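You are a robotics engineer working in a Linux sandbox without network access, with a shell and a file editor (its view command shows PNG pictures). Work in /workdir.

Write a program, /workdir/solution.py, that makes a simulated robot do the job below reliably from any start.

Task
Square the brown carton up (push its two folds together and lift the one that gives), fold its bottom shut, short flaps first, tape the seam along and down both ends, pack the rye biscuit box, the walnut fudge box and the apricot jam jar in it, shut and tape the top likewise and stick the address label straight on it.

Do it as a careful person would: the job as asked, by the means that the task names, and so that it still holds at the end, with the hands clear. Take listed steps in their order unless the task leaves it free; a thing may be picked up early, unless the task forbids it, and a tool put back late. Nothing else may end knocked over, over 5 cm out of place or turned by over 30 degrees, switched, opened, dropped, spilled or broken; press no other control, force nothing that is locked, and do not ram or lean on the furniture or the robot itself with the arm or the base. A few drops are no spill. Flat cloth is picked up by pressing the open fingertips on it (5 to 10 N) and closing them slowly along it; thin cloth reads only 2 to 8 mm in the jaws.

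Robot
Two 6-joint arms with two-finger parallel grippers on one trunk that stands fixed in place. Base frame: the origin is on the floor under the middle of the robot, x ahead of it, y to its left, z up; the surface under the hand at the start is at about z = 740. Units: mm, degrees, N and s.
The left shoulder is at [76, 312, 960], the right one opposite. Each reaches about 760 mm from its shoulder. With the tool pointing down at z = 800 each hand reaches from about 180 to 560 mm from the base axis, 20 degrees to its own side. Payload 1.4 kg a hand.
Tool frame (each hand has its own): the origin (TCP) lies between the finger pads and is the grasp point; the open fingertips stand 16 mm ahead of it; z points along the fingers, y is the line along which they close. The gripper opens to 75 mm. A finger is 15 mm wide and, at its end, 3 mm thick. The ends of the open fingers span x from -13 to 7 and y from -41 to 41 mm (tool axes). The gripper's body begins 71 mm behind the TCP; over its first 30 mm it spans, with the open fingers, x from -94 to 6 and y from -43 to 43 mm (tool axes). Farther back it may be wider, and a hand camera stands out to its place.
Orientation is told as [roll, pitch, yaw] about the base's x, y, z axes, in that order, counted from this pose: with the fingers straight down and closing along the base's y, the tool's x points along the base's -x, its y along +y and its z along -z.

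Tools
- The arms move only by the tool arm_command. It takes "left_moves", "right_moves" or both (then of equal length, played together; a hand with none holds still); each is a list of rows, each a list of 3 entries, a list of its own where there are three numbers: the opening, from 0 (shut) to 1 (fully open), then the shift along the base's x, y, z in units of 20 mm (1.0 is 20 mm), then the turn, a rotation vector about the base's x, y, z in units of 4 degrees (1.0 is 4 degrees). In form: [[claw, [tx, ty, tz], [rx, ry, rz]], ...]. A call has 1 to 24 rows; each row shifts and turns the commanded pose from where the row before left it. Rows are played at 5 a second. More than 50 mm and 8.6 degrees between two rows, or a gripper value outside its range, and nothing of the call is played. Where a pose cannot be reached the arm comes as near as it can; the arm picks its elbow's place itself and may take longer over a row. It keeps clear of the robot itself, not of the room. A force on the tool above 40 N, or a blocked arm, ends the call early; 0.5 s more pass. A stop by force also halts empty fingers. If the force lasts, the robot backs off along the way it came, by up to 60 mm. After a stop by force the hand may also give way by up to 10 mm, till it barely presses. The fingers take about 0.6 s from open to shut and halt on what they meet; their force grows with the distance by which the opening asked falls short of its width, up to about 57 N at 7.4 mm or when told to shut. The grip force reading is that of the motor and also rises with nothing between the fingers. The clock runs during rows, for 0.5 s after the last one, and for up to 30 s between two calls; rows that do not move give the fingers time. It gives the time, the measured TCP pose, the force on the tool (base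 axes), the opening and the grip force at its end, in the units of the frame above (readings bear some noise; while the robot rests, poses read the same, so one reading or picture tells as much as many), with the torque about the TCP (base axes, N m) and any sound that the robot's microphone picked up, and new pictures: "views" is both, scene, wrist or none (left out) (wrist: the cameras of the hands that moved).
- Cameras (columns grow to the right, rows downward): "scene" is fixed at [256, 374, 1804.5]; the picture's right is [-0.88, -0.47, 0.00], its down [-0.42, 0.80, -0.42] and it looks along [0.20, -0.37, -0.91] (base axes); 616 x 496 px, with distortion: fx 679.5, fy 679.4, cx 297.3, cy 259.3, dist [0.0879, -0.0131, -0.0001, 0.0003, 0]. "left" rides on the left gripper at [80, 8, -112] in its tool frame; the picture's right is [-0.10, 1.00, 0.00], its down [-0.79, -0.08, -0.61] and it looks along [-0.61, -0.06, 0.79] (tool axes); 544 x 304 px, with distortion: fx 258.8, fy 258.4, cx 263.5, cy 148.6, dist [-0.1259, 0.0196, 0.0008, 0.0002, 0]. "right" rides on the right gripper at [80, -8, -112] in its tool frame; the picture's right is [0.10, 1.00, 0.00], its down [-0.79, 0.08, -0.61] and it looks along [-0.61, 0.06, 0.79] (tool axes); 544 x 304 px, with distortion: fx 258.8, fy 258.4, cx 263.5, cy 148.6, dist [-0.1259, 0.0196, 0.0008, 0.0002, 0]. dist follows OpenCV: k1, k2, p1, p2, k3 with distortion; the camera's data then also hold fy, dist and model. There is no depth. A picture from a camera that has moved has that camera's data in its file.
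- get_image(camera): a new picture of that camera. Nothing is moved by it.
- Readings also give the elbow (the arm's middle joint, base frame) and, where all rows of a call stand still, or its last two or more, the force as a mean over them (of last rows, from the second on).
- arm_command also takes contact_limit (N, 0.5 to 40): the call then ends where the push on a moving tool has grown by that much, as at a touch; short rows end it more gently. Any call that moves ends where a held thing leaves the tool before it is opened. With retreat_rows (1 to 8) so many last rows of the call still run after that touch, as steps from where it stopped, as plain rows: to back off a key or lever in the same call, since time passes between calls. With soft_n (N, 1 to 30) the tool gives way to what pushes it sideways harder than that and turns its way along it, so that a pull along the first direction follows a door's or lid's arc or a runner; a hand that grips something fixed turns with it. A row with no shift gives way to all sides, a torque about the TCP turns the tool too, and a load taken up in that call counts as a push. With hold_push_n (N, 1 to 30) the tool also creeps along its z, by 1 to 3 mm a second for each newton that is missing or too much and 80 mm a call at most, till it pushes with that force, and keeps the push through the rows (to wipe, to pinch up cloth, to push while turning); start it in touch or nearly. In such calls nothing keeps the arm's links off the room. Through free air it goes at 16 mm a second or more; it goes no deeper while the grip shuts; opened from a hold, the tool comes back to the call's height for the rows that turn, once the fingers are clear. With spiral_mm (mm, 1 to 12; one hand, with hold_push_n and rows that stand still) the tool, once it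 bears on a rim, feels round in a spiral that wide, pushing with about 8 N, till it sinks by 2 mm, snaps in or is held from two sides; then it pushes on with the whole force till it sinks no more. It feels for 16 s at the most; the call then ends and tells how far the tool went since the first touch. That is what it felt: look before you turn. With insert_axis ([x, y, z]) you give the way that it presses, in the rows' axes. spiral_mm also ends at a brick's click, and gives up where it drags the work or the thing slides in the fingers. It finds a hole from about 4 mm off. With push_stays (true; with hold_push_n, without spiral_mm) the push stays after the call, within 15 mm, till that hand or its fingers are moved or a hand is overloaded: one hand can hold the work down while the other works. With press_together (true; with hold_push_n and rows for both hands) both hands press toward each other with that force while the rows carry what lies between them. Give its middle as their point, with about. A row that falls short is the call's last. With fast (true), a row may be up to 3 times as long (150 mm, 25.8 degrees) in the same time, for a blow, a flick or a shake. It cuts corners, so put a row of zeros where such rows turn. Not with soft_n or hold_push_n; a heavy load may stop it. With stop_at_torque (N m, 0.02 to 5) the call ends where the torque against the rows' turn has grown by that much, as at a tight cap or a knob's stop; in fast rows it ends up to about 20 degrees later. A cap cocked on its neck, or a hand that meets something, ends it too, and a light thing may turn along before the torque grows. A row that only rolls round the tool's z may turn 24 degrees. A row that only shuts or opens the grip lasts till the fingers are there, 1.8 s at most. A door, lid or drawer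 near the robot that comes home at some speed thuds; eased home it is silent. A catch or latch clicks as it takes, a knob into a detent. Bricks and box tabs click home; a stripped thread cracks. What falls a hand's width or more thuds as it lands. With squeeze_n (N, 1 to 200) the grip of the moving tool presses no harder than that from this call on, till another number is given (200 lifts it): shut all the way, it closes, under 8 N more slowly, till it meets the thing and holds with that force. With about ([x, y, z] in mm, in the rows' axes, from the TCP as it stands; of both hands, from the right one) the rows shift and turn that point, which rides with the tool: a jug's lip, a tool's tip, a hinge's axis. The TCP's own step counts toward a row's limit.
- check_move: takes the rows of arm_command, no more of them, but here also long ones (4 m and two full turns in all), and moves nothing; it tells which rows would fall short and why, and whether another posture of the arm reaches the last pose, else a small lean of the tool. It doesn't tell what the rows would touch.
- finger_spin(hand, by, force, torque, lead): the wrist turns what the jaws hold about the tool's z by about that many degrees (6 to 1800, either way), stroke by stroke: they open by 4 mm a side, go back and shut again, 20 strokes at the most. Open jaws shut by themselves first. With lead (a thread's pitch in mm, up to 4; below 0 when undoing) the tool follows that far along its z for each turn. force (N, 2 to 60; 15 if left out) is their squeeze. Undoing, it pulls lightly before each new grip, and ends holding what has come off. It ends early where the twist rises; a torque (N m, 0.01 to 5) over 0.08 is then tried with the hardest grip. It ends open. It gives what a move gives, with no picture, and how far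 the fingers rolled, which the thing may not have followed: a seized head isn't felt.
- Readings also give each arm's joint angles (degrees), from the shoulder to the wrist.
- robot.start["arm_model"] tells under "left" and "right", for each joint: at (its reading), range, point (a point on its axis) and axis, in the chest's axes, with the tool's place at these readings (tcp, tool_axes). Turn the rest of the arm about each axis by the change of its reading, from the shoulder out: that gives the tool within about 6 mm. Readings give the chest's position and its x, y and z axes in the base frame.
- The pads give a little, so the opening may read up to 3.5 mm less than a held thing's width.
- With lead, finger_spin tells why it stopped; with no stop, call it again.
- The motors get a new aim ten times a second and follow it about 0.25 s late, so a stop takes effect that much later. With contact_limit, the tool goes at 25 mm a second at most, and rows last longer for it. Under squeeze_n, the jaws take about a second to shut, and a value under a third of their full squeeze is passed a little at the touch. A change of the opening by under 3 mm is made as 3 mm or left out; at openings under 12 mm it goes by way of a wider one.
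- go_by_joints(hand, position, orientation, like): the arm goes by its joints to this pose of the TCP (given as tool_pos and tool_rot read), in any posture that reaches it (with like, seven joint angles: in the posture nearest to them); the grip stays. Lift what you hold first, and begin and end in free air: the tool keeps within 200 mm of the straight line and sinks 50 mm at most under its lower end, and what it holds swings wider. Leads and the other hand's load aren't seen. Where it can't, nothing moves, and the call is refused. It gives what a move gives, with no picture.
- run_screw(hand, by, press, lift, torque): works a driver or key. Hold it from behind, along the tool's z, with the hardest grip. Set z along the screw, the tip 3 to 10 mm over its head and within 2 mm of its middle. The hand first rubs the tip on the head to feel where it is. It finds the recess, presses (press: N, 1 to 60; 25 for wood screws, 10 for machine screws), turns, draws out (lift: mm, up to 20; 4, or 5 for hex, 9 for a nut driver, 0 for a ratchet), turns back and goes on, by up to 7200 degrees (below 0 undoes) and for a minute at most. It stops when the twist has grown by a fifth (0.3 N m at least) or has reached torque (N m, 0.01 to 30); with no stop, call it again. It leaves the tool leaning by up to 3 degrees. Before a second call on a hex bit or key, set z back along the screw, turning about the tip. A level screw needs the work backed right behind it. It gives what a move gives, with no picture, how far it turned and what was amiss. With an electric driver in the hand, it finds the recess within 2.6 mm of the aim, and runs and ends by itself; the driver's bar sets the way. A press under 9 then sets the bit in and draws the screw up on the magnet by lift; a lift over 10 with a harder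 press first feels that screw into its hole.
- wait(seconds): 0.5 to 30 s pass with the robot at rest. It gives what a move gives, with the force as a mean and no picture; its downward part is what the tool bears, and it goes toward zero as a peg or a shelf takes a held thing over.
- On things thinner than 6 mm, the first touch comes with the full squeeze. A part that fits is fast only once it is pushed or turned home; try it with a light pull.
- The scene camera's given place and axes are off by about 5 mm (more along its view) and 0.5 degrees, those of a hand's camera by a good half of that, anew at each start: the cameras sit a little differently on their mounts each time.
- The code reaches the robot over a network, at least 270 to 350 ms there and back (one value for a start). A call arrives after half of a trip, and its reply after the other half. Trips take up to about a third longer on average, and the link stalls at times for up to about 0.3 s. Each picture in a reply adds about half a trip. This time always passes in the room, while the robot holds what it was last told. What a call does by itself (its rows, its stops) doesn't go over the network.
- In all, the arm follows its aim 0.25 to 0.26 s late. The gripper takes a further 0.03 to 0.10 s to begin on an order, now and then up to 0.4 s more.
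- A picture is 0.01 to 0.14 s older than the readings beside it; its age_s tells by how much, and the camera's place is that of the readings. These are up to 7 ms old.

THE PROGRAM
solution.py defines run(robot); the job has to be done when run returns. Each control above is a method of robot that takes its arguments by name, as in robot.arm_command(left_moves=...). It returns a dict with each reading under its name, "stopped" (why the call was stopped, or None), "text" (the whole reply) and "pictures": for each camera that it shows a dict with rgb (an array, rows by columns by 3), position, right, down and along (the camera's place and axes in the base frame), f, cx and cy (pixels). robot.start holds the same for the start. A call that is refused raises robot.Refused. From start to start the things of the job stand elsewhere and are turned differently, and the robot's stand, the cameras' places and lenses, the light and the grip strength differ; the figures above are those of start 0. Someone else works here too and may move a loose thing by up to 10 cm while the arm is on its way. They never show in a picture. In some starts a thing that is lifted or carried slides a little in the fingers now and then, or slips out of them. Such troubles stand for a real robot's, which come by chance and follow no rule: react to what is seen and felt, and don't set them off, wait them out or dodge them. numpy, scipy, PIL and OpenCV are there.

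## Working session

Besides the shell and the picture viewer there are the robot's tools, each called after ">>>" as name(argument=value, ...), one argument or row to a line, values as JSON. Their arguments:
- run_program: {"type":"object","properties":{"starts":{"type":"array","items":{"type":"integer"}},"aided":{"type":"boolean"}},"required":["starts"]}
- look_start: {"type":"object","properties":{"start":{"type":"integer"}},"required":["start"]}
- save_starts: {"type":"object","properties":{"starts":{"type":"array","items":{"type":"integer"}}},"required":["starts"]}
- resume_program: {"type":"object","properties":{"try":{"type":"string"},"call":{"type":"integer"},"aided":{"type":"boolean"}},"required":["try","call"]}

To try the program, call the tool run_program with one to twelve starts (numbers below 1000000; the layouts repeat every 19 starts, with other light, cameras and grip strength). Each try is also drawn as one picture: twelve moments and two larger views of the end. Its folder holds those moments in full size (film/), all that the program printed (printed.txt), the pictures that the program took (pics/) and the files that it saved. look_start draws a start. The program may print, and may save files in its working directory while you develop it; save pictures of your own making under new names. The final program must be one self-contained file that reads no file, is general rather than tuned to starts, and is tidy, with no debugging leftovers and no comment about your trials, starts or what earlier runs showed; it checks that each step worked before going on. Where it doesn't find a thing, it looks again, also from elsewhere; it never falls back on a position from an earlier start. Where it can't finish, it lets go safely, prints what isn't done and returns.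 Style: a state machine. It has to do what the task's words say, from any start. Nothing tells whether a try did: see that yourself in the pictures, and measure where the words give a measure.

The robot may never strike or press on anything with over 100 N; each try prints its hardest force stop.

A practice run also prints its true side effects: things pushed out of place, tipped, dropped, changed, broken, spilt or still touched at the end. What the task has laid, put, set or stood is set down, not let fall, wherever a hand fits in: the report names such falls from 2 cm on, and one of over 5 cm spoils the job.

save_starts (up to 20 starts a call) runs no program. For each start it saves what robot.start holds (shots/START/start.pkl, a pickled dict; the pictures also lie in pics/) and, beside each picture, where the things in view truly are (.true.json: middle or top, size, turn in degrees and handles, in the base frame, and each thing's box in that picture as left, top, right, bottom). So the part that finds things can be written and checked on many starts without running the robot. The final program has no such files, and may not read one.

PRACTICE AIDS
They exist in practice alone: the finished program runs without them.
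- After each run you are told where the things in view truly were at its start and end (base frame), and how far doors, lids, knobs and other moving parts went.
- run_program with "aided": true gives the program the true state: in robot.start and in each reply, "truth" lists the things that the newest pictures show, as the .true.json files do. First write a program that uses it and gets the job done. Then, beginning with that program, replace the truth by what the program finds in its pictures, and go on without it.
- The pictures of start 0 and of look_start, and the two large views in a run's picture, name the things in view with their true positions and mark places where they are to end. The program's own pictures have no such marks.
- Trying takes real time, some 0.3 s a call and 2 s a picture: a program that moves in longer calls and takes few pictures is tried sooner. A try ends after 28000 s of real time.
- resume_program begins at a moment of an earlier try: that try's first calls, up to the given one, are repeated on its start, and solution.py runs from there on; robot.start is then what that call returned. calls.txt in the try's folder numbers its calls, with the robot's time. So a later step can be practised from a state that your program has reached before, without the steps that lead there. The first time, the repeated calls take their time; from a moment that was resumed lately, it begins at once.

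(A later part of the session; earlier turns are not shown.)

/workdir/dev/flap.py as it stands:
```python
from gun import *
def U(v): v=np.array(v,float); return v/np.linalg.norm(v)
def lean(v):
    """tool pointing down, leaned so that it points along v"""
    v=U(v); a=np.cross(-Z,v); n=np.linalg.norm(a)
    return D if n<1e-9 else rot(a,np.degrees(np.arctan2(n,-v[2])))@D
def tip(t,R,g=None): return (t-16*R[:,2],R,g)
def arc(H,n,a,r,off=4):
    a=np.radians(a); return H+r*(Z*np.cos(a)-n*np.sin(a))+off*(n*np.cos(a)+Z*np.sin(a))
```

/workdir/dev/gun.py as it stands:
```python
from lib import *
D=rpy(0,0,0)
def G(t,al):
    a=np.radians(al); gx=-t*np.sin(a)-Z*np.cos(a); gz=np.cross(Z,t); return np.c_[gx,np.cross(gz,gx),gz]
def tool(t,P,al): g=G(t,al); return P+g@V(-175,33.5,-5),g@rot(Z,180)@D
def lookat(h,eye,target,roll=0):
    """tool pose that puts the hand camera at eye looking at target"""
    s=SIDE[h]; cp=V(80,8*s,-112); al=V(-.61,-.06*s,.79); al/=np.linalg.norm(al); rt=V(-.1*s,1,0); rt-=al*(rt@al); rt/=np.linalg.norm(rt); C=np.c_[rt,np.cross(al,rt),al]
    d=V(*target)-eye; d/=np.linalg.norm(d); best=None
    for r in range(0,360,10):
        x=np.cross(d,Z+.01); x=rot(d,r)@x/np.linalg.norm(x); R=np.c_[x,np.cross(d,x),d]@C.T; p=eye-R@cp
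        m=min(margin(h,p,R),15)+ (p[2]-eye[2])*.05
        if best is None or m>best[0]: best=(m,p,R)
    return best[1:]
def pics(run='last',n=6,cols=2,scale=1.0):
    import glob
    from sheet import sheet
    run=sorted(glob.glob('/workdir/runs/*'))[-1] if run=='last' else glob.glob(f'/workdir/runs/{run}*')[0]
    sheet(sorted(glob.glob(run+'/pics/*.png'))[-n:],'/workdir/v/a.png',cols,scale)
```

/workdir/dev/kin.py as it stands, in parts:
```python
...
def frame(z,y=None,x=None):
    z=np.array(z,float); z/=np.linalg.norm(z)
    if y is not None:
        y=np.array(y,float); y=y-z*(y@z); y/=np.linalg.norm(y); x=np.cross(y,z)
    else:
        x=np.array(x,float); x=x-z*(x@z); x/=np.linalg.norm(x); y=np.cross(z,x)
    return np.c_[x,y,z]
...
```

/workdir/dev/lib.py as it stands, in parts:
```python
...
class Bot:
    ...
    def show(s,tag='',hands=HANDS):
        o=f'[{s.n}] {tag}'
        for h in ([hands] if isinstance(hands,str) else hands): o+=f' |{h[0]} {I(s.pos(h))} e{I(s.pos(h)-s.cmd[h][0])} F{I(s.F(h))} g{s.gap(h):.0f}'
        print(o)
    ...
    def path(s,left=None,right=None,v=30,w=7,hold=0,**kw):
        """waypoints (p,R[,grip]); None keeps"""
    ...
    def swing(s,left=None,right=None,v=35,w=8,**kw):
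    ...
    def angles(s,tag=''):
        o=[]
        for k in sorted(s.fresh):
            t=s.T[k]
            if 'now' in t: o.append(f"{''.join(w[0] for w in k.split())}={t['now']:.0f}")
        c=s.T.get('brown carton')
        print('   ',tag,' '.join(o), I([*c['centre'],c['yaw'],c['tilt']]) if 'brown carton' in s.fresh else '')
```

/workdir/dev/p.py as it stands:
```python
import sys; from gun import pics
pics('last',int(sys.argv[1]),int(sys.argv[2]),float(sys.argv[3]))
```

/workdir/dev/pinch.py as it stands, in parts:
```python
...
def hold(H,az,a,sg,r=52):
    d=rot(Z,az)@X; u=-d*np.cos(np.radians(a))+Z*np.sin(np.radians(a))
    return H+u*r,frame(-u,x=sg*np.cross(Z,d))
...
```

View /workdir/v/a.png

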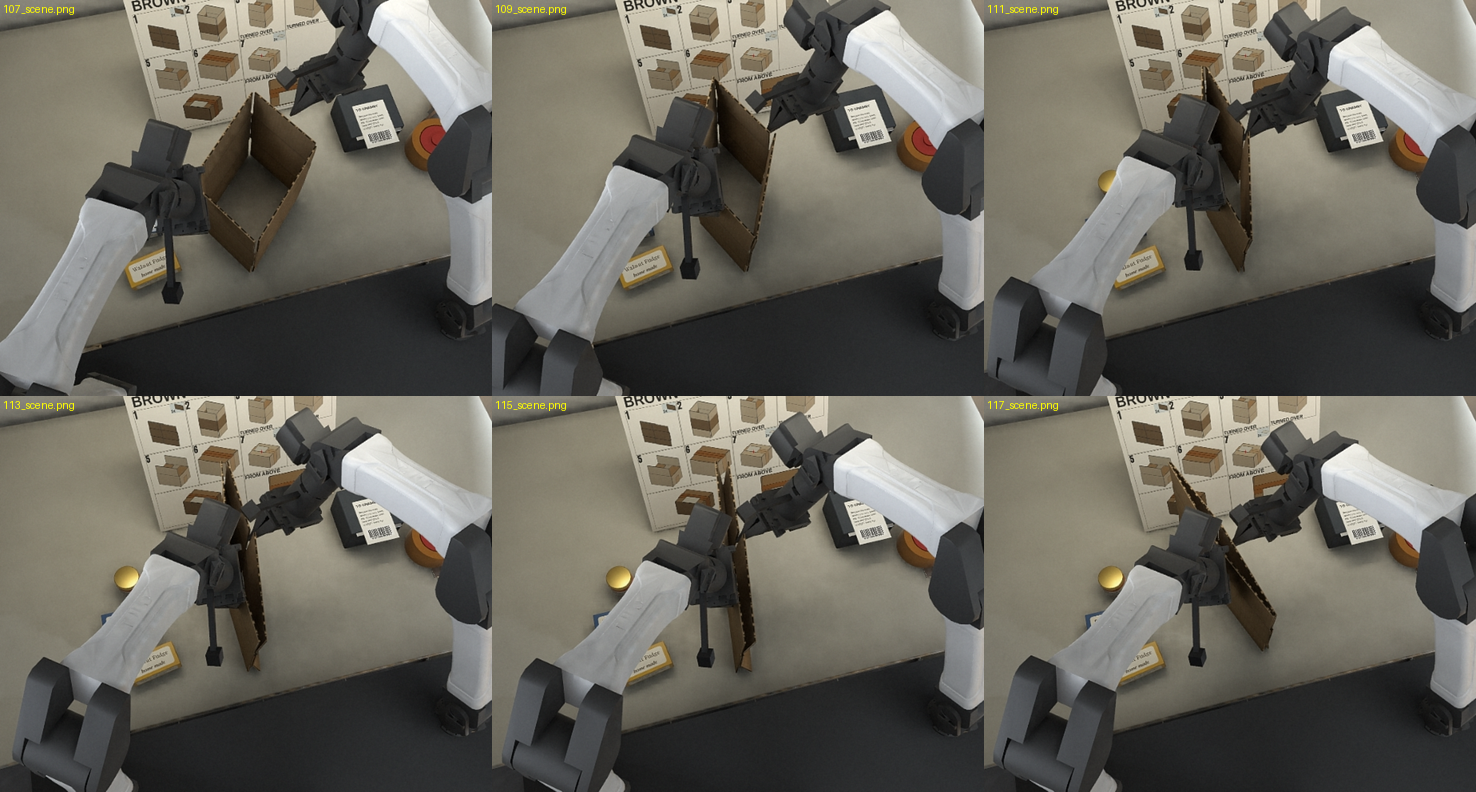

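```bash
cd /workdir; cat >> dev/flap.py <<'E'
def fork(n,ln,cam):
    """fingers lean outward (n) by ln, closing axis along the hinge; cam=+1: camera outward"""
    a=np.radians(ln); z=-Z*np.cos(a)-n*np.sin(a); return frame(z,x=cam*(n*np.cos(a)-Z*np.sin(a)))
E
cat > solution.py <<'E'
import sys; sys.path.insert(0,'/workdir/dev')
from srch import *
def run(robot):
    b=Bot(robot); b.verb=200
    a=U([-1,1,0]); C=V(381.5,-15.5,918); N={'left':a,'right':-a}; H={h:C+101*N[h] for h in HANDS}
    def P(h,a,off=7,r=58):
        R=fork(N[h],np.interp(a,[0,60,120],[50,40,15]),1) if h=='left' else fork(N[h],np.interp(a,[0,60,120],[15,15,5]),-1)
        return tip(arc(H[h],N[h],a,r,off),R,1)
    for h in HANDS:
        for A in (0,60,120): print(h,A,ik(h,*P(h,A)[:2]))
    s=P('right',0,30)
    b.swing(left=P('left',0,50),right=(s[0]+V(-40,-70,0),s[1],1)); b.go(right=P('right',0,25),left=P('left',0,25)); b.img()
    b.go(right=P('right',0),left=P('left',0),v=5); b.img(); b.angles()
    for a0,a1 in ((0,15),(15,30),(30,60),(60,90),(90,110),(110,120)):
        b.path(**{h:[P(h,a) for a in np.arange(a0,a1+1,5)] for h in HANDS},v=10); b.show(a1); b.img(); b.angles()
    b.path(**{h:[P(h,a) for a in np.arange(120,20,-15)] for h in HANDS}); b.go(**{h:P(h,0,25) for h in HANDS}); b.img(); b.angles()
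E
```

```text
(no output)
```

>>> resume_program(
  try="034_start7",
  call=75,
  aided=true,
)

```text
start 7: the program ran to its end; ended at 132 s after 0 calls; force stops 0; side effects: none; picture: runs/037_start7/film.png
truly, at the start (base frame, mm): brown carton middle [359.0, 25.0, 742.0], turned -90.0 degrees; rye biscuit box middle [400.0, 240.0, 760.0], turned -90.0 degrees; brown carton inside top [312.0, 25.0, 818.0], turned -90.0 degrees; walnut fudge box middle [305.0, 212.0, 758.0], turned -80.0 degrees; apricot jam jar middle [495.0, 230.0, 765.0], turned -90.0 degrees; address label middle [485.0, -320.0, 815.0], turned -90.0 degrees; brown carton back wall middle [359.0, -125.0, 751.0], turned to 178.0 degrees (shut 90.0, open 0.0); brown carton back bottom flap middle [268.0, -125.0, 751.0], turned to 0.0 degrees (shut 90.0, open 0.0); brown carton back top flap middle [451.0, -125.0, 751.0], turned to 0.0 degrees (shut 90.0, open 0.0); brown carton front bottom flap middle [268.0, 25.0, 742.0], turned to 0.0 degrees (shut 90.0, open 0.0); brown carton left wall middle [359.0, 50.0, 748.0], turned to 2.0 degrees (shut 90.0, open 0.0); brown carton left bottom flap middle [272.0, 50.0, 748.0], turned to 0.0 degrees (shut 90.0, open 0.0); brown carton left top flap middle [447.0, 50.0, 748.0], turned to 0.0 degrees (shut 90.0, open 0.0); brown carton front top flap middle [451.0, 25.0, 742.0], turned to 0.0 degrees (shut 90.0, open 0.0); label feeder middle [515.0, -320.0, 777.0], turned -90.0 degrees; red tape gun middle [386.0, -455.0, 769.0], turned 0.0 degrees
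truly, at the end (base frame, mm): brown carton middle [316.0, -56.0, 869.0], turned -45.0 degrees; rye biscuit box middle [400.0, 240.0, 760.0], turned -90.0 degrees; brown carton inside top [370.0, -2.0, 916.0], turned -45.0 degrees; walnut fudge box middle [304.0, 214.0, 758.0], turned -80.0 degrees; apricot jam jar middle [495.0, 230.0, 765.0], turned -90.0 degrees; address label middle [485.0, -320.0, 815.0], turned -90.0 degrees; brown carton left wall middle [310.0, 57.0, 869.0], turned to 76.5 degrees (shut 90.0, open 0.0); brown carton left bottom flap middle [310.0, 57.0, 956.0], turned to 0.0 degrees (shut 90.0, open 0.0); brown carton front bottom flap middle [316.0, -56.0, 960.0], turned to 0.2 degrees (shut 90.0, open 0.0); brown carton right bottom flap middle [453.0, -89.0, 956.0], turned to -0.8 degrees (shut 90.0, open 0.0); brown carton left top flap middle [310.0, 57.0, 782.0], turned to 0.1 degrees (shut 90.0, open 0.0); brown carton back wall middle [447.0, 25.0, 869.0], turned to 103.5 degrees (shut 90.0, open 0.0); brown carton right wall middle [453.0, -88.0, 869.0], turned to 76.5 degrees (shut 90.0, open 0.0); brown carton back bottom flap middle [446.0, 24.0, 960.0], turned to 1.7 degrees (shut 90.0, open 0.0); red tape gun middle [386.0, -455.0, 769.0], turned 0.0 degrees; label feeder middle [515.0, -320.0, 777.0], turned -90.0 degrees
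truly, parts that move: brown carton back wall turns from 90 (shut) to 0 (open) degrees: 178 at the start, 103.5 to 178 on the way, 103.5 at the end; brown carton back bottom flap turns from 90 (shut) to 0 (open) degrees: 0 at the start, 0 to 1.7 on the way, 1.7 at the end; brown carton back top flap turns from 90 (shut) to 0 (open) degrees: 0 at the start, 0 to 0 on the way, 0 at the end; brown carton front bottom flap turns from 90 (shut) to 0 (open) degrees: 0 at the start, 0 to 0.2 on the way, 0.2 at the end; brown carton left wall turns from 90 (shut) to 0 (open) degrees: 2 at the start, 2 to 76.5 on the way, 76.5 at the end; brown carton left bottom flap turns from 90 (shut) to 0 (open) degrees: 0 at the start, 0 to 0 on the way, 0 at the end; brown carton left top flap turns from 90 (shut) to 0 (open) degrees: 0 at the start, 0 to 0.1 on the way, 0.1 at the end; brown carton front top flap turns from 90 (shut) to 0 (open) degrees: 0 at the start, 0 to 0 on the way, 0 at the end
left 0 [ 43.9 -21.3 132.2  19.1  89.2  -0.7]
left 60 [ 44.2  -0.6 114.9  25.7  89.5  -0.6]
left 120 [44.4 24.9 89.2 50.9 89.8 -0.6]
right 0 None
right 60 [23.3 50.7 38.2 96.7 76.1 67.7]
right 120 [27.7 42.5 63.  76.  85.2 72.7]
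swing LIMIT right [  7.6  46.5  40.6 102.1  78.1  51.6]
```

```bash
cd /workdir; python3 dev/p.py 9 3 0.7
```

```text
(no output)
```

View /workdir/v/a.png

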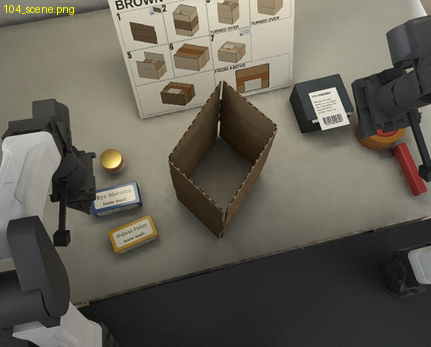

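```bash
cd /workdir; sed -i 's/np.interp(a,\[0,60,120\],\[15,15,5\])/np.interp(a,[0,60,120],[-14,-8,-3])/; s/s=P(.right.,0,30)/s=P("right",0,25)/; s/s\[0\]+V(-40,-70,0)/s[0]+V(-50,-60,0)/' solution.py; cat > /tmp/t.py <<'E'
import sys; sys.path.insert(0,'/workdir/dev')
from srch import *
a=U([-1,1,0]); C=V(381.5,-15.5,918); n=-a; H=C+101*n
for ln in (-10,-15,-20,-25,-30):
  print(ln,[ik('right',*tip(arc(H,n,A,58,o),fork(n,ln,-1))[:2]) for A,o in ((0,25),(30,7),(60,7))])
E
python3 /tmp/t.py
```

```text
-10 [array([ 24.1,  53.5,  21.8, 101.1,  99.3,  68.8]), array([29.9, 43.5, 41.4, 92.4, 99.6, 74.6]), array([32.9, 39.7, 52.4, 85.8, 99.8, 77.7])]
-15 [array([ 26. ,  47.5,  33.1,  94.3, 104.2,  70.4]), array([ 31.9,  41.4,  45. ,  90.1, 104.6,  76.5]), array([ 35. ,  38.4,  54.5,  84.4, 104.8,  79.6])]
-20 [array([ 28. ,  43.9,  40. ,  90. , 109.1,  72. ]), array([ 34. ,  39.7,  48.2,  88.1, 109.6,  78.3]), array([ 37.1,  37.4,  56.3,  83.4, 109.8,  81.6])]
-25 [array([ 30. ,  41.2,  45.4,  86.5, 114.1,  73.5]), array([ 36.1,  38.4,  51. ,  86.5, 114.7,  80.2]), array([ 39.2,  36.8,  58. ,  82.5, 114.9,  83.6])]
-30 [array([ 32. ,  39.1,  49.9,  83.6, 119.2,  75. ]), array([ 38.2,  37.4,  53.5,  85.1, 119.8,  82.1]), array([ 41.3,  36.4,  59.5,  82. , 119.9,  85.8])]
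```

```bash
cd /workdir; cat >> dev/srch.py <<'E'
def box(b,end='bottom'):
    """centre of the rim, long axis toward the left wall, skew (from truth)"""
    T=b.T; c=T['brown carton']; y=np.radians(c['yaw']); lw=[T[k]['now'] for k in ('left wall','right wall') if k in b.fresh]+[180-T[k]['now'] for k in ('back wall',) if k in b.fresh]
    th=lw[0] if lw else 90; a=-V(np.cos(y),np.sin(y),0); s=1 if end=='bottom' else -1
    d=rot(Z,-s*(180-th))@a
    C=V(*c['centre'])+76*d; C[2]+=53
    return C,a,th
E
cat > solution.py <<'E'
import sys; sys.path.insert(0,'/workdir/dev')
from srch import *
def run(robot):
    b=Bot(robot); b.verb=200; b.grip['right']=0
    b.mv('right',*hold_(V(410,-10,945),0,76),v=12,w=4); b.img(); b.angles()
    p,R=b.cmd['right']
    b.mv('right',p+X*15-Z*20,R,v=6); b.img(); b.angles()
    b.jaw('right',.6)
    b.mv('right',b.cmd['right'][0]-R[:,2]*50,hold_(p,0,62)[1],v=15)
    b.swing(right=(V(330,-300,1000),rpy(0,-20,0))); b.img(); b.angles()
    C,a,th=box(b); print(C,a,th); C[2]=918
    N={'left':a,'right':-a}; H={h:C+101*N[h] for h in HANDS}
    def P(h,a,off=7,r=58): return tip(arc(H[h],N[h],a,r,off),fork(N[h],np.interp(a,[0,60,125],[50,40,15]),1),1)
    for h in HANDS:
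        for A in (0,60,125): print(h,A,ik(h,*P(h,A)[:2]))
    b.swing(left=P('left',0,50),right=P('right',0,50)); b.go(right=P('right',0,25),left=P('left',0,25)); b.img()
    b.go(right=P('right',0),left=P('left',0),v=5); b.img(); b.angles()
    for a0,a1 in ((0,15),(15,30),(30,60),(60,90),(90,110),(110,125)):
        b.path(**{h:[P(h,a) for a in np.arange(a0,a1+1,5)] for h in HANDS},v=10); b.show(a1); b.img(); b.angles()
    b.path(**{h:[P(h,a) for a in np.arange(125,20,-15)] for h in HANDS}); b.go(**{h:P(h,0,25) for h in HANDS}); b.img(); b.angles()
def hold_(H,az,a):
    from pinch import hold
    return hold(H,az,a,-1)
E
```

```text
(no output)
```

>>> resume_program(
  try="033_start7",
  call=67,
  aided=true,
)

```text
start 7: the program ran to its end; ended at 158 s after 28 calls; force stops 0; side effects: parcel back bottom is still touched; picture: runs/038_start7/film.png
truly, at the start (base frame, mm): brown carton middle [359.0, 25.0, 742.0], turned -90.0 degrees; rye biscuit box middle [400.0, 240.0, 760.0], turned -90.0 degrees; brown carton inside top [312.0, 25.0, 818.0], turned -90.0 degrees; walnut fudge box middle [305.0, 212.0, 758.0], turned -80.0 degrees; apricot jam jar middle [495.0, 230.0, 765.0], turned -90.0 degrees; address label middle [485.0, -320.0, 815.0], turned -90.0 degrees; brown carton back wall middle [359.0, -125.0, 751.0], turned to 178.0 degrees (shut 90.0, open 0.0); brown carton back bottom flap middle [268.0, -125.0, 751.0], turned to 0.0 degrees (shut 90.0, open 0.0); brown carton back top flap middle [451.0, -125.0, 751.0], turned to 0.0 degrees (shut 90.0, open 0.0); brown carton front bottom flap middle [268.0, 25.0, 742.0], turned to 0.0 degrees (shut 90.0, open 0.0); brown carton left wall middle [359.0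, 50.0, 748.0], turned to 2.0 degrees (shut 90.0, open 0.0); brown carton left bottom flap middle [272.0, 50.0, 748.0], turned to 0.0 degrees (shut 90.0, open 0.0); brown carton left top flap middle [447.0, 50.0, 748.0], turned to 0.0 degrees (shut 90.0, open 0.0); brown carton front top flap middle [451.0, 25.0, 742.0], turned to 0.0 degrees (shut 90.0, open 0.0); label feeder middle [515.0, -320.0, 777.0], turned -90.0 degrees; red tape gun middle [386.0, -455.0, 769.0], turned 0.0 degrees
truly, at the end (base frame, mm): brown carton middle [253.0, -2.0, 871.0], turned -74.0 degrees; rye biscuit box middle [400.0, 240.0, 760.0], turned -90.0 degrees; brown carton inside top [327.0, 19.0, 917.0], turned -74.0 degrees; walnut fudge box middle [304.0, 214.0, 758.0], turned -80.0 degrees; address label middle [485.0, -320.0, 815.0], turned -90.0 degrees; brown carton right bottom flap middle [360.0, -92.0, 954.0], turned to 22.3 degrees (shut 90.0, open 0.0); brown carton left bottom flap middle [302.0, 77.0, 955.0], turned to 18.2 degrees (shut 90.0, open 0.0); brown carton left wall middle [302.0, 89.0, 870.0], turned to 68.2 degrees (shut 90.0, open 0.0); brown carton right wall middle [358.0, -107.0, 870.0], turned to 68.2 degrees (shut 90.0, open 0.0); brown carton back bottom flap middle [416.0, -12.0, 959.0], turned to -14.2 degrees (shut 90.0, open 0.0); brown carton front bottom flap middle [247.0, -4.0, 961.0], turned to -12.2 degrees (shut 90.0, open 0.0); brown carton left top flap middle [301.0, 89.0, 782.0], turned to 0.1 degrees (shut 90.0, open 0.0); brown carton back wall middle [406.0, -15.0, 869.0], turned to 111.8 degrees (shut 90.0, open 0.0); brown carton right top flap middle [356.0, -108.0, 782.0], turned to -1.4 degrees (shut 90.0, open 0.0); brown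 carton front top flap middle [252.0, -3.0, 779.0], turned to 0.2 degrees (shut 90.0, open 0.0); brown carton back top flap middle [404.0, -16.0, 778.0], turned to 1.8 degrees (shut 90.0, open 0.0)
truly, parts that move: brown carton back wall turns from 90 (shut) to 0 (open) degrees: 178 at the start, 82.6 to 178 on the way, 111.8 at the end; brown carton back bottom flap turns from 90 (shut) to 0 (open) degrees: 0 at the start, -30.6 to 18.2 on the way, -14.2 at the end; brown carton back top flap turns from 90 (shut) to 0 (open) degrees: 0 at the start, -0.6 to 8.2 on the way, 1.8 at the end; brown carton front bottom flap turns from 90 (shut) to 0 (open) degrees: 0 at the start, -26.8 to 0.2 on the way, -12.2 at the end; brown carton left wall turns from 90 (shut) to 0 (open) degrees: 2 at the start, 2 to 97.4 on the way, 68.2 at the end; brown carton left bottom flap turns from 90 (shut) to 0 (open) degrees: 0 at the start, 0 to 38.5 on the way, 18.2 at the end; brown carton left top flap turns from 90 (shut) to 0 (open) degrees: 0 at the start, 0 to 0.1 on the way, 0.1 at the end; brown carton front top flap turns from 90 (shut) to 0 (open) degrees: 0 at the start, -6.9 to 0.8 on the way, 0.2 at the end
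     bbf=12 btf=-0 bw=83 fbf=0 lbf=0 ltf=0 lw=97 rbf=0 rtf=0 rw=97 (264,-23,874,-89,89)
     bbf=18 btf=8 bw=95 fbf=0 lbf=0 ltf=0 lw=85 rbf=0 rtf=0 rw=85 (280,9,876,-90,92)
     bbf=1 bw=96 fbf=0 lbf=0 ltf=0 lw=84 rbf=0 rw=84 (267,9,869,-89,90)
[342.8   2.9 922. ] [-0.  1. -0.] 84.4
left 0 [ 15.6  -1.1 111.   51.3  42.8 -65.1]
left 60 [ 29.6   5.1 106.4  45.4  56.4 -52.3]
left 125 [ 40.8  20.7  96.   53.2  78.9 -47.2]
right 0 [ 16.3   1.2 108.6  52.8  42.3 -67. ]
right 60 [ 30.1   6.8 104.3  46.6  55.8 -54. ]
right 125 [ 41.2  21.9  94.3  54.   78.6 -48.8]
     bbf=1 btf=1 bw=96 fbf=0 lbf=0 ltf=0 lw=84 rbf=0 rtf=0 rw=84 (267,9,869,-89,90)
[14] 15 |l (337,113,984) e(-4,6,-2) F(-2,3,0) g75 |r (345,-108,983) e(0,-6,-3) F(-2,-3,1) g75
     bbf=1 btf=1 bw=96 fbf=0 lbf=7 ltf=0 lw=84 rbf=7 rtf=0 rw=84 (267,5,869,-86,90)
[16] 30 |l (338,102,979) e(-3,10,-4) F(-1,6,2) g75 |r (345,-98,978) e(0,-11,-5) F(-3,-6,0) g75
     bbf=0 bw=98 fbf=-0 ftf=1 lbf=18 ltf=0 lw=82 rbf=14 rtf=0 rw=82 (269,5,869,-83,90)
[18] 60 |l (332,87,960) e(-9,20,-6) F(-3,11,5) g75 |r (352,-79,964) e(8,-17,-2) F(1,-13,11) g74
     bbf=-16 btf=-1 bw=126 fbf=-13 ftf=0 lbf=24 ltf=0 lw=54 rbf=28 rtf=0 rw=54 (268,9,869,-61,90)
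[20] 90 |l (326,78,945) e(-16,25,6) F(0,15,28) g75 |r (360,-65,950) e(16,-17,11) F(-5,-13,26) g74
     bbf=-31 btf=2 bw=130 fbf=-23 ftf=-2 lbf=34 ltf=0 lw=50 rbf=43 rtf=0 rw=50 (269,8,869,-56,90)
  [22] note ['right hand out of reach, approached as far as the arm can: row 4 (row 4: the arm would meet the other arm; short by 5.0 mm and 2.0 degrees)']
[22] 110 |l (328,85,936) e(-14,32,16) F(2,14,34) g74 |r (364,-64,943) e(0,0,0) F(-3,-12,29) g74
     bbf=-31 btf=7 bw=130 fbf=-27 ftf=-7 lbf=38 ltf=0 lw=50 rbf=43 rtf=-2 rw=50 (274,11,868,-56,90)
  [24] note ['right hand out of reach, approached as far as the arm can: row 1 (row 1: the arm would meet the other arm; short by 9.0 mm and 2.0 degrees)']
[24] 125 |l (328,86,934) e(-14,30,29) F(3,14,31) g75 |r (365,-64,943) e(0,0,0) F(-4,-12,29) g74
     bbf=-31 btf=7 bw=130 fbf=-27 ftf=-7 lbf=34 ltf=0 lw=50 rbf=43 rtf=-2 rw=50 (274,11,868,-56,90)
  [26] note ['right hand out of reach, approached as far as the arm can: row 1 (row 1: the arm would meet the other arm; short by 22.0 mm and 4.0 degrees)']
     bbf=-14 bw=112 fbf=-12 ftf=0 lbf=18 ltf=0 lw=68 rbf=22 rtf=-1 rw=68 (253,-2,871,-74,91)
```

```bash
cd /workdir; python3 dev/p.py 9 3 0.7
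```

```text
(no output)
```

View /workdir/v/a.png

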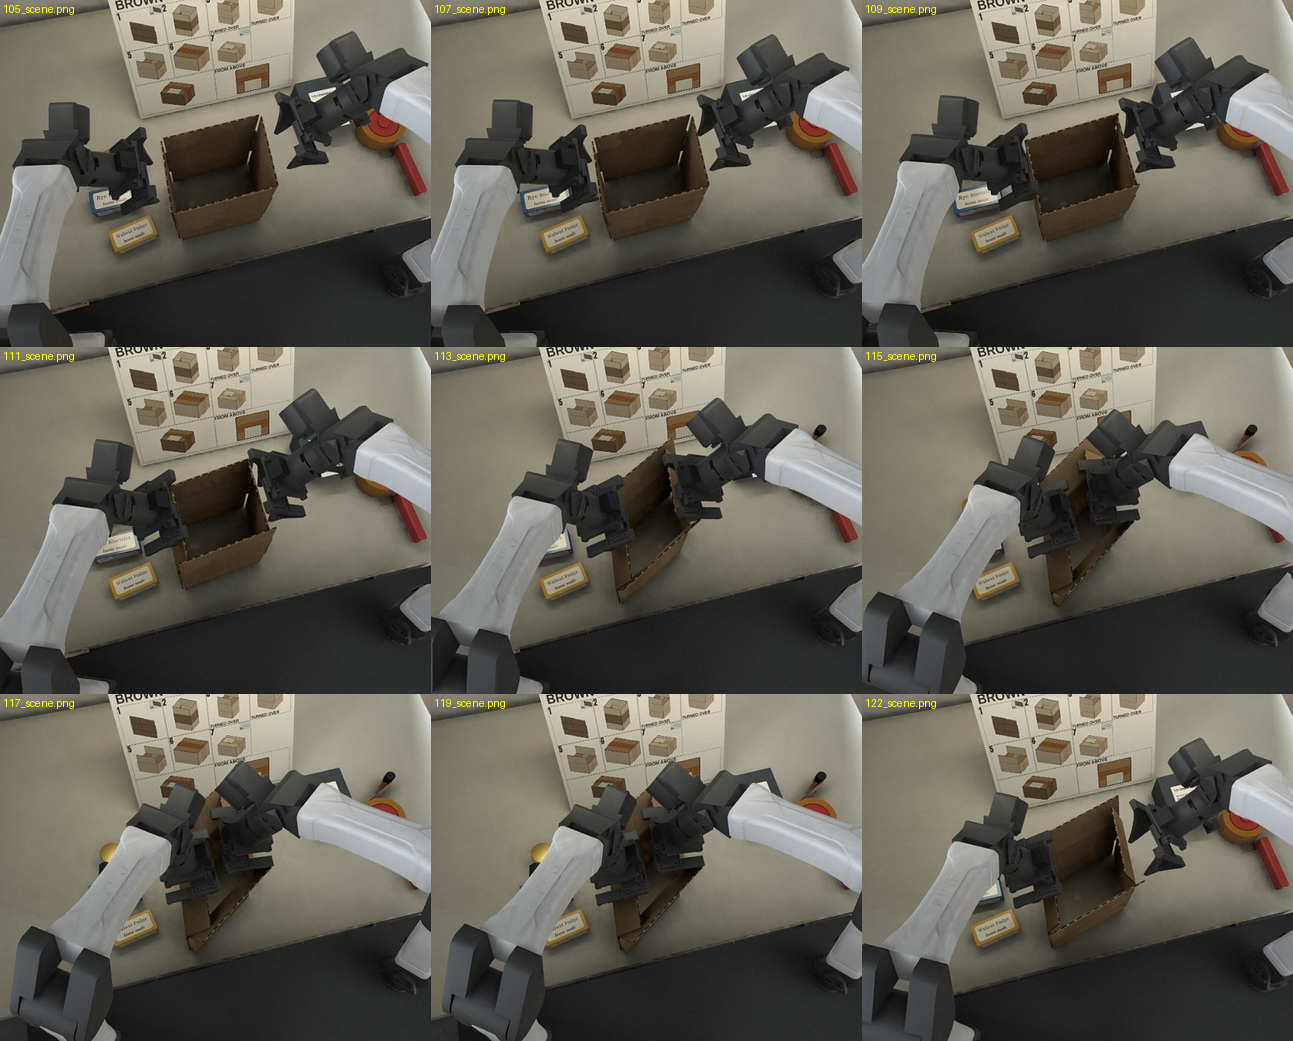

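```bash
cd /workdir; cat runs/038_start7/calls.txt | sed -n 68,80p; cat > solution.py <<'E'
import sys; sys.path.insert(0,'/workdir/dev')
from srch import *
def run(robot):
    b=Bot(robot); b.verb=200
    b.img(); C,a,th=box(b); print(C,a,th); C[2]=918
    h='left'; n=a; H=C+101*n
    def P(a,off=0,back=28,ln=-12):
        R=rot(Y,-12)@fork(n,ln,1); e=arc(H,n,a,75,0)+Z*off
        return e-R@V(-13-back*.75,0,16-back*.66),R,0
    for A in (0,30,60): print(ik(h,*P(A)[:2]))
    b.swing(left=P(0,25)); b.img(); b.img('left'); b.show(hands=h)
    for o in (10,5,0,-5,-10):
        b.mv(h,*P(0,o),v=4); b.show(o,h); b.img(); b.angles()
    for A in (10,20,30,40,50,60):
        b.mv(h,*P(A,-10),v=5); b.show(A,h); b.img(); b.angles()
E
```

```text
68 123.0 s arm_command
69 123.3 s get_image
70 125.4 s arm_command
71 125.7 s get_image
72 127.6 s arm_command
73 129.2 s arm_command
74 132.5 s arm_command
75 132.9 s get_image
76 136.6 s arm_command
77 137.8 s arm_command
78 138.2 s get_image
79 140.1 s arm_command
80 140.4 s get_image
```

>>> resume_program(
  try="038_start7",
  call=75,
  aided=true,
)

```text
start 7: the program ran to its end; ended at 160 s after 26 calls; force stops 0; side effects: parcel left bottom is still touched; picture: runs/039_start7/film.png
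truly, at the start (base frame, mm): brown carton middle [359.0, 25.0, 742.0], turned -90.0 degrees; rye biscuit box middle [400.0, 240.0, 760.0], turned -90.0 degrees; brown carton inside top [312.0, 25.0, 818.0], turned -90.0 degrees; walnut fudge box middle [305.0, 212.0, 758.0], turned -80.0 degrees; apricot jam jar middle [495.0, 230.0, 765.0], turned -90.0 degrees; address label middle [485.0, -320.0, 815.0], turned -90.0 degrees; brown carton back wall middle [359.0, -125.0, 751.0], turned to 178.0 degrees (shut 90.0, open 0.0); brown carton back bottom flap middle [268.0, -125.0, 751.0], turned to 0.0 degrees (shut 90.0, open 0.0); brown carton back top flap middle [451.0, -125.0, 751.0], turned to 0.0 degrees (shut 90.0, open 0.0); brown carton front bottom flap middle [268.0, 25.0, 742.0], turned to 0.0 degrees (shut 90.0, open 0.0); brown carton left wall middle [359.0, 50.0, 748.0], turned to 2.0 degrees (shut 90.0, open 0.0); brown carton left bottom flap middle [272.0, 50.0, 748.0], turned to 0.0 degrees (shut 90.0, open 0.0); brown carton left top flap middle [447.0, 50.0, 748.0], turned to 0.0 degrees (shut 90.0, open 0.0); brown carton front top flap middle [451.0, 25.0, 742.0], turned to 0.0 degrees (shut 90.0, open 0.0); label feeder middle [515.0, -320.0, 777.0], turned -90.0 degrees; red tape gun middle [386.0, -455.0, 769.0], turned 0.0 degrees
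truly, at the end (base frame, mm): brown carton middle [270.0, 8.0, 869.0], turned -89.0 degrees; rye biscuit box middle [400.0, 240.0, 760.0], turned -90.0 degrees; walnut fudge box middle [304.0, 214.0, 758.0], turned -80.0 degrees; apricot jam jar middle [495.0, 230.0, 765.0], turned -90.0 degrees; address label middle [485.0, -320.0, 815.0], turned -90.0 degrees; brown carton left bottom flap middle [344.0, 73.0, 940.0], turned to 55.2 degrees (shut 90.0, open 0.0); brown carton left wall middle [346.0, 105.0, 869.0], turned to 85.5 degrees (shut 90.0, open 0.0); brown carton front bottom flap middle [269.0, 8.0, 960.0], turned to -2.3 degrees (shut 90.0, open 0.0); brown carton back bottom flap middle [423.0, -2.0, 960.0], turned to 1.4 degrees (shut 90.0, open 0.0); brown carton back wall middle [424.0, -2.0, 869.0], turned to 94.5 degrees (shut 90.0, open 0.0); brown carton left top flap middle [346.0, 105.0, 782.0], turned to 0.1 degrees (shut 90.0, open 0.0); brown carton right bottom flap middle [348.0, -99.0, 956.0], turned to 0.0 degrees (shut 90.0, open 0.0); brown carton right wall middle [348.0, -99.0, 869.0], turned to 85.5 degrees (shut 90.0, open 0.0); brown carton front top flap middle [270.0, 8.0, 778.0], turned to -0.7 degrees (shut 90.0, open 0.0); brown carton back top flap middle [422.0, -2.0, 778.0], turned to 2.4 degrees (shut 90.0, open 0.0); brown carton right top flap middle [348.0, -99.0, 782.0], turned to 0.1 degrees (shut 90.0, open 0.0)
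truly, parts that move: brown carton back wall turns from 90 (shut) to 0 (open) degrees: 178 at the start, 82.6 to 178 on the way, 94.5 at the end; brown carton back bottom flap turns from 90 (shut) to 0 (open) degrees: 0 at the start, 0 to 18.2 on the way, 1.4 at the end; brown carton back top flap turns from 90 (shut) to 0 (open) degrees: 0 at the start, 0 to 8.2 on the way, 2.4 at the end; brown carton front bottom flap turns from 90 (shut) to 0 (open) degrees: 0 at the start, -2.3 to 0.2 on the way, -2.3 at the end; brown carton left wall turns from 90 (shut) to 0 (open) degrees: 2 at the start, 2 to 97.4 on the way, 85.5 at the end; brown carton left bottom flap turns from 90 (shut) to 0 (open) degrees: 0 at the start, 0 to 55.2 on the way, 55.2 at the end; brown carton left top flap turns from 90 (shut) to 0 (open) degrees: 0 at the start, 0 to 0.1 on the way, 0.1 at the end; brown carton front top flap turns from 90 (shut) to 0 (open) degrees: 0 at the start, -0.7 to 0.8 on the way, -0.7 at the end
[342.8   2.9 922. ] [-0.  1. -0.] 84.4
[ 44.   16.2  85.7  78.2 106.8 -43.8]
[ 48.   22.9  78.9  79.4 106.7 -39.5]
[ 50.7  28.2  77.4  76.4 106.6 -36.8]
[4]  |l (336,139,1022) e(-4,2,-1) F(2,-2,1) g0
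[5] 10 |l (334,140,1007) e(-5,2,-1) F(2,-3,1) g0
     bbf=1 btf=1 bw=96 fbf=0 ftf=1 lbf=0 ltf=0 lw=84 rbf=0 rw=84 (267,9,869,-89,90)
[7] 5 |l (336,139,1003) e(-4,2,0) F(2,-2,0) g0
     bbf=1 btf=1 bw=96 fbf=0 ftf=1 lbf=0 ltf=0 lw=84 rbf=0 rw=84 (267,9,869,-89,90)
[9] 0 |l (335,140,997) e(-4,2,0) F(1,-2,1) g0
     bbf=1 btf=1 bw=96 fbf=0 ftf=1 lbf=0 ltf=0 lw=84 rbf=0 rw=84 (267,9,869,-89,90)
[11] -5 |l (335,139,992) e(-4,2,0) F(1,-2,1) g0
     bbf=1 btf=1 bw=96 fbf=0 ftf=1 lbf=0 ltf=0 lw=84 rbf=0 rw=84 (267,9,869,-89,90)
[13] -10 |l (336,142,989) e(-4,4,2) F(-2,2,0) g0
     bbf=1 btf=1 bw=96 fbf=0 ftf=1 lbf=0 ltf=0 lw=84 rbf=0 rw=84 (267,9,869,-89,90)
[15] 10 |l (335,132,989) e(-5,8,3) F(-2,3,2) g0
     bbf=1 btf=1 bw=96 fbf=0 ftf=1 lbf=6 ltf=0 lw=84 rbf=0 rw=84 (268,9,869,-89,90)
[17] 20 |l (334,123,988) e(-6,11,5) F(-3,4,5) g0
     bbf=1 btf=1 bw=96 fbf=0 ftf=1 lbf=12 ltf=0 lw=84 rbf=0 rw=84 (268,9,869,-89,90)
[19] 30 |l (334,112,985) e(-6,12,7) F(-2,3,8) g0
     bbf=1 btf=2 bw=96 fbf=0 ftf=0 lbf=21 ltf=0 lw=84 rbf=0 rw=84 (269,9,869,-89,90)
[21] 40 |l (335,99,976) e(-5,10,6) F(-3,3,5) g0
     bbf=1 btf=2 bw=96 fbf=-1 ftf=-1 lbf=34 ltf=0 lw=84 rbf=0 rw=84 (270,9,869,-89,90)
[23] 50 |l (336,89,966) e(-4,8,5) F(-3,3,4) g0
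     bbf=1 btf=2 bw=95 fbf=-2 ftf=-1 lbf=45 ltf=0 lw=85 rbf=0 rw=85 (270,9,869,-89,90)
[25] 60 |l (337,80,955) e(-3,8,5) F(-1,2,4) g0
     bbf=1 btf=2 bw=94 fbf=-2 ftf=-1 lbf=55 ltf=0 lw=86 rbf=0 rw=86 (270,8,869,-89,90)
```

```bash
cd /workdir; python3 dev/p.py 9 3 0.7
```

```text
(no output)
```

View /workdir/v/a.png

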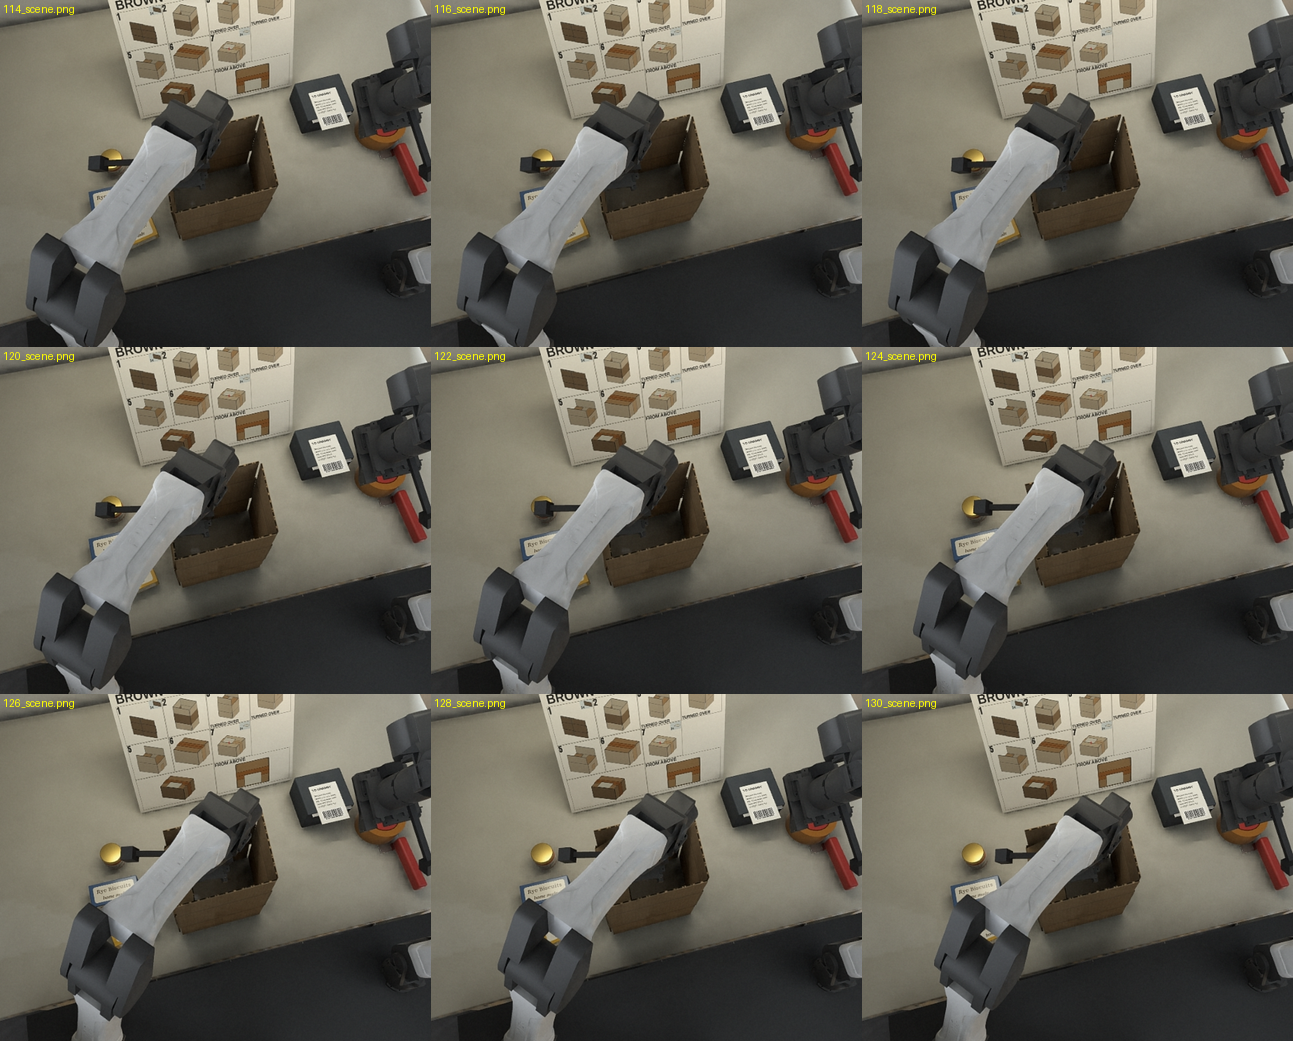

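```bash
cd /workdir; tail -1 runs/039_start7/calls.txt; cat >> dev/srch.py <<'E'
def plough(H,n,a,pitch=12,ln=-12,off=-10):
    """pose that presses the flap (hinge H, outward n) to angle a with the sloped side of the fingers"""
    t=np.cross(Z,n); t=t*np.sign(t[0]+1e-9)
    R=rot(np.cross(t,Z),pitch)@fork(n,np.interp(a,[50,90],[ln,ln/3]),1)
    back=np.interp(a,[30,65],[28,0]); r=np.interp(a,[55,90,120],[75,62,60])
    e=arc(H,n,a,r,0)+Z*np.interp(a,[60,100],[off,0])-n*0
    return e-R@V(-13-back*.75+np.interp(a,[60,90],[0,8]),0,16-back*.66),R,0
E
cat > solution.py <<'E'
import sys; sys.path.insert(0,'/workdir/dev')
from srch import *
def run(robot):
    b=Bot(robot); b.verb=200
    C=V(346,3,918); a=Y
    for h,n in (('left',a),('right',-a)):
        H=C+101*n
        if h=='right':
            p=plough(H,n,0); b.swing(right=(p[0]+Z*35,p[1],0)); b.mv(h,*p,v=8)
            b.path(right=[plough(H,n,A) for A in range(0,61,10)],v=8); b.img(); b.angles()
        for A in (75,90,105,120,135,145):
            b.mv(h,*plough(H,n,A),v=8); b.show(A,h); b.img(); b.angles()
        b.path(**{h:[plough(H,n,A) for A in (120,100,80)]}); b.by(h,Z*50); b.img(); b.angles()
        b.swing(**{h:(V(330,SIDE[h]*280,1010),rpy(0,-20,0))})
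    b.img(); b.angles()
E
```

```text
101 159.4 s get_image
```

>>> resume_program(
  try="039_start7",
  call=101,
  aided=true,
)

```text
start 7: the program ran to its end; ended at 206 s after 37 calls; force stops 0; side effects: none; picture: runs/040_start7/film.png
truly, at the start (base frame, mm): brown carton middle [359.0, 25.0, 742.0], turned -90.0 degrees; rye biscuit box middle [400.0, 240.0, 760.0], turned -90.0 degrees; brown carton inside top [312.0, 25.0, 818.0], turned -90.0 degrees; walnut fudge box middle [305.0, 212.0, 758.0], turned -80.0 degrees; apricot jam jar middle [495.0, 230.0, 765.0], turned -90.0 degrees; address label middle [485.0, -320.0, 815.0], turned -90.0 degrees; brown carton back wall middle [359.0, -125.0, 751.0], turned to 178.0 degrees (shut 90.0, open 0.0); brown carton back bottom flap middle [268.0, -125.0, 751.0], turned to 0.0 degrees (shut 90.0, open 0.0); brown carton back top flap middle [451.0, -125.0, 751.0], turned to 0.0 degrees (shut 90.0, open 0.0); brown carton front bottom flap middle [268.0, 25.0, 742.0], turned to 0.0 degrees (shut 90.0, open 0.0); brown carton left wall middle [359.0, 50.0, 748.0], turned to 2.0 degrees (shut 90.0, open 0.0); brown carton left bottom flap middle [272.0, 50.0, 748.0], turned to 0.0 degrees (shut 90.0, open 0.0); brown carton left top flap middle [447.0, 50.0, 748.0], turned to 0.0 degrees (shut 90.0, open 0.0); brown carton front top flap middle [451.0, 25.0, 742.0], turned to 0.0 degrees (shut 90.0, open 0.0); label feeder middle [515.0, -320.0, 777.0], turned -90.0 degrees; red tape gun middle [386.0, -455.0, 769.0], turned 0.0 degrees
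truly, at the end (base frame, mm): brown carton middle [273.0, -31.0, 869.0], turned -98.0 degrees; rye biscuit box middle [400.0, 240.0, 760.0], turned -90.0 degrees; brown carton inside top [349.0, -42.0, 916.0], turned -98.0 degrees; walnut fudge box middle [304.0, 214.0, 758.0], turned -80.0 degrees; apricot jam jar middle [495.0, 230.0, 765.0], turned -90.0 degrees; address label middle [485.0, -320.0, 815.0], turned -90.0 degrees; brown carton right bottom flap middle [333.0, -149.0, 956.0], turned to -1.5 degrees (shut 90.0, open 0.0); brown carton right wall middle [334.0, -148.0, 869.0], turned to 85.9 degrees (shut 90.0, open 0.0); brown carton back bottom flap middle [423.0, -63.0, 960.0], turned to 1.4 degrees (shut 90.0, open 0.0); brown carton left bottom flap middle [357.0, 24.0, 941.0], turned to 53.9 degrees (shut 90.0, open 0.0); brown carton left wall middle [363.0, 54.0, 869.0], turned to 85.9 degrees (shut 90.0, open 0.0); brown carton front bottom flap middle [272.0, -30.0, 960.0], turned to -1.5 degrees (shut 90.0, open 0.0); brown carton right top flap middle [333.0, -148.0, 782.0], turned to 0.1 degrees (shut 90.0, open 0.0); brown carton back wall middle [423.0, -63.0, 869.0], turned to 94.1 degrees (shut 90.0, open 0.0); label feeder middle [515.0, -320.0, 777.0], turned -90.0 degrees; red tape gun middle [386.0, -455.0, 769.0], turned 0.0 degrees
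truly, parts that move: brown carton back wall turns from 90 (shut) to 0 (open) degrees: 178 at the start, 92.2 to 178 on the way, 94.1 at the end; brown carton back bottom flap turns from 90 (shut) to 0 (open) degrees: 0 at the start, 0 to 1.4 on the way, 1.4 at the end; brown carton back top flap turns from 90 (shut) to 0 (open) degrees: 0 at the start, 0 to 9.4 on the way, 0.7 at the end; brown carton front bottom flap turns from 90 (shut) to 0 (open) degrees: 0 at the start, -2.3 to 0.2 on the way, -1.5 at the end; brown carton left wall turns from 90 (shut) to 0 (open) degrees: 2 at the start, 2 to 87.8 on the way, 85.9 at the end; brown carton left bottom flap turns from 90 (shut) to 0 (open) degrees: 0 at the start, 0 to 94.8 on the way, 53.9 at the end; brown carton left top flap turns from 90 (shut) to 0 (open) degrees: 0 at the start, 0 to 0.1 on the way, 0.1 at the end; brown carton front top flap turns from 90 (shut) to 0 (open) degrees: 0 at the start, -8.6 to 0.8 on the way, -0.2 at the end
[1] 75 |l (343,50,946) e(0,4,0) F(-2,5,3) g0
     bbf=1 btf=2 bw=94 fbf=-2 ftf=-1 lbf=54 ltf=0 lw=86 rbf=0 rtf=0 rw=86 (271,-32,869,-90,90)
[3] 90 |l (343,50,935) e(1,5,4) F(0,-1,13) g0
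     bbf=1 btf=1 bw=94 fbf=-2 ftf=-1 lbf=56 ltf=0 lw=86 rbf=0 rw=86 (271,-44,869,-91,90)
[5] 105 |l (350,55,931) e(7,6,13) F(-2,-2,25) g0
     bbf=1 btf=7 bw=94 fbf=-2 ftf=-6 lbf=58 ltf=0 lw=86 rbf=0 rw=86 (278,-42,870,-91,90)
[7] 120 |l (354,77,924) e(11,21,20) F(-2,4,28) g0
     bbf=1 btf=9 bw=93 fbf=-2 ftf=-9 lbf=77 ltf=0 lw=87 rbf=0 rtf=0 rw=87 (281,-16,885,-92,91)
[9] 135 |l (353,102,917) e(10,36,25) F(-2,4,28) g0
     bbf=1 btf=7 bw=92 fbf=-2 ftf=-6 lbf=86 ltf=0 lw=88 rbf=-1 rtf=0 rw=88 (278,1,892,-93,91)
  [11] note ['the left forearm leant on something, up to 4 N']
[11] 145 |l (354,111,912) e(12,37,27) F(0,7,30) g0
     bbf=1 btf=8 bw=92 fbf=-2 ftf=-8 lbf=89 ltf=0 lw=88 rbf=-9 rtf=0 rw=88 (281,9,895,-93,91)
     bbf=1 btf=1 bw=94 fbf=-2 ftf=-1 lbf=49 ltf=0 lw=86 rbf=-1 rw=86 (268,-51,869,-92,90)
     bbf=1 btf=1 bw=94 fbf=-2 ftf=-1 lbf=49 ltf=0 lw=86 rbf=-1 rw=86 (268,-51,869,-92,90)
[21] 75 |r (343,-44,949) e(1,-4,3) F(1,0,3) g0
     bbf=1 btf=1 bw=94 fbf=-2 ftf=-1 lbf=62 lw=86 rbf=-1 rtf=0 rw=86 (268,-42,875,-93,90)
[23] 90 |r (342,-43,933) e(0,-3,2) F(2,2,2) g0
     bbf=1 btf=1 bw=93 fbf=-2 ftf=-0 lbf=70 lw=87 rbf=-1 rtf=0 rw=87 (266,-30,869,-93,90)
[25] 105 |r (342,-46,920) e(0,-4,2) F(0,2,3) g0
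     bbf=1 btf=1 bw=93 fbf=-2 ftf=-0 lbf=80 lw=87 rbf=-1 rtf=0 rw=87 (266,-30,869,-93,90)
[27] 120 |r (343,-52,905) e(0,-2,1) F(2,3,2) g0
     bbf=1 btf=1 bw=93 fbf=-2 ftf=-0 lbf=88 lw=87 rbf=-1 rtf=0 rw=87 (265,-30,869,-93,90)
[29] 135 |r (343,-60,893) e(0,-1,1) F(1,2,1) g0
     bbf=1 btf=1 bw=93 fbf=-2 ftf=-0 lbf=93 lw=87 rbf=-1 rtf=0 rw=87 (265,-30,869,-93,90)
[31] 145 |r (343,-68,886) e(1,-1,1) F(1,4,2) g0
     bbf=1 btf=1 bw=93 fbf=-2 ftf=-0 lbf=95 lw=87 rbf=-1 rtf=0 rw=87 (265,-30,869,-93,90)
     bbf=1 btf=1 bw=93 fbf=-2 ftf=-0 lbf=54 ltf=0 lw=87 rbf=-1 rtf=0 rw=87 (267,-14,869,-94,90)
     bbf=1 bw=94 fbf=-2 lbf=54 lw=86 rbf=-2 rtf=0 rw=86 (273,-31,869,-98,90)
```

```bash
cd /workdir; python3 dev/p.py 4 2 0.8
```

```text
(no output)
```

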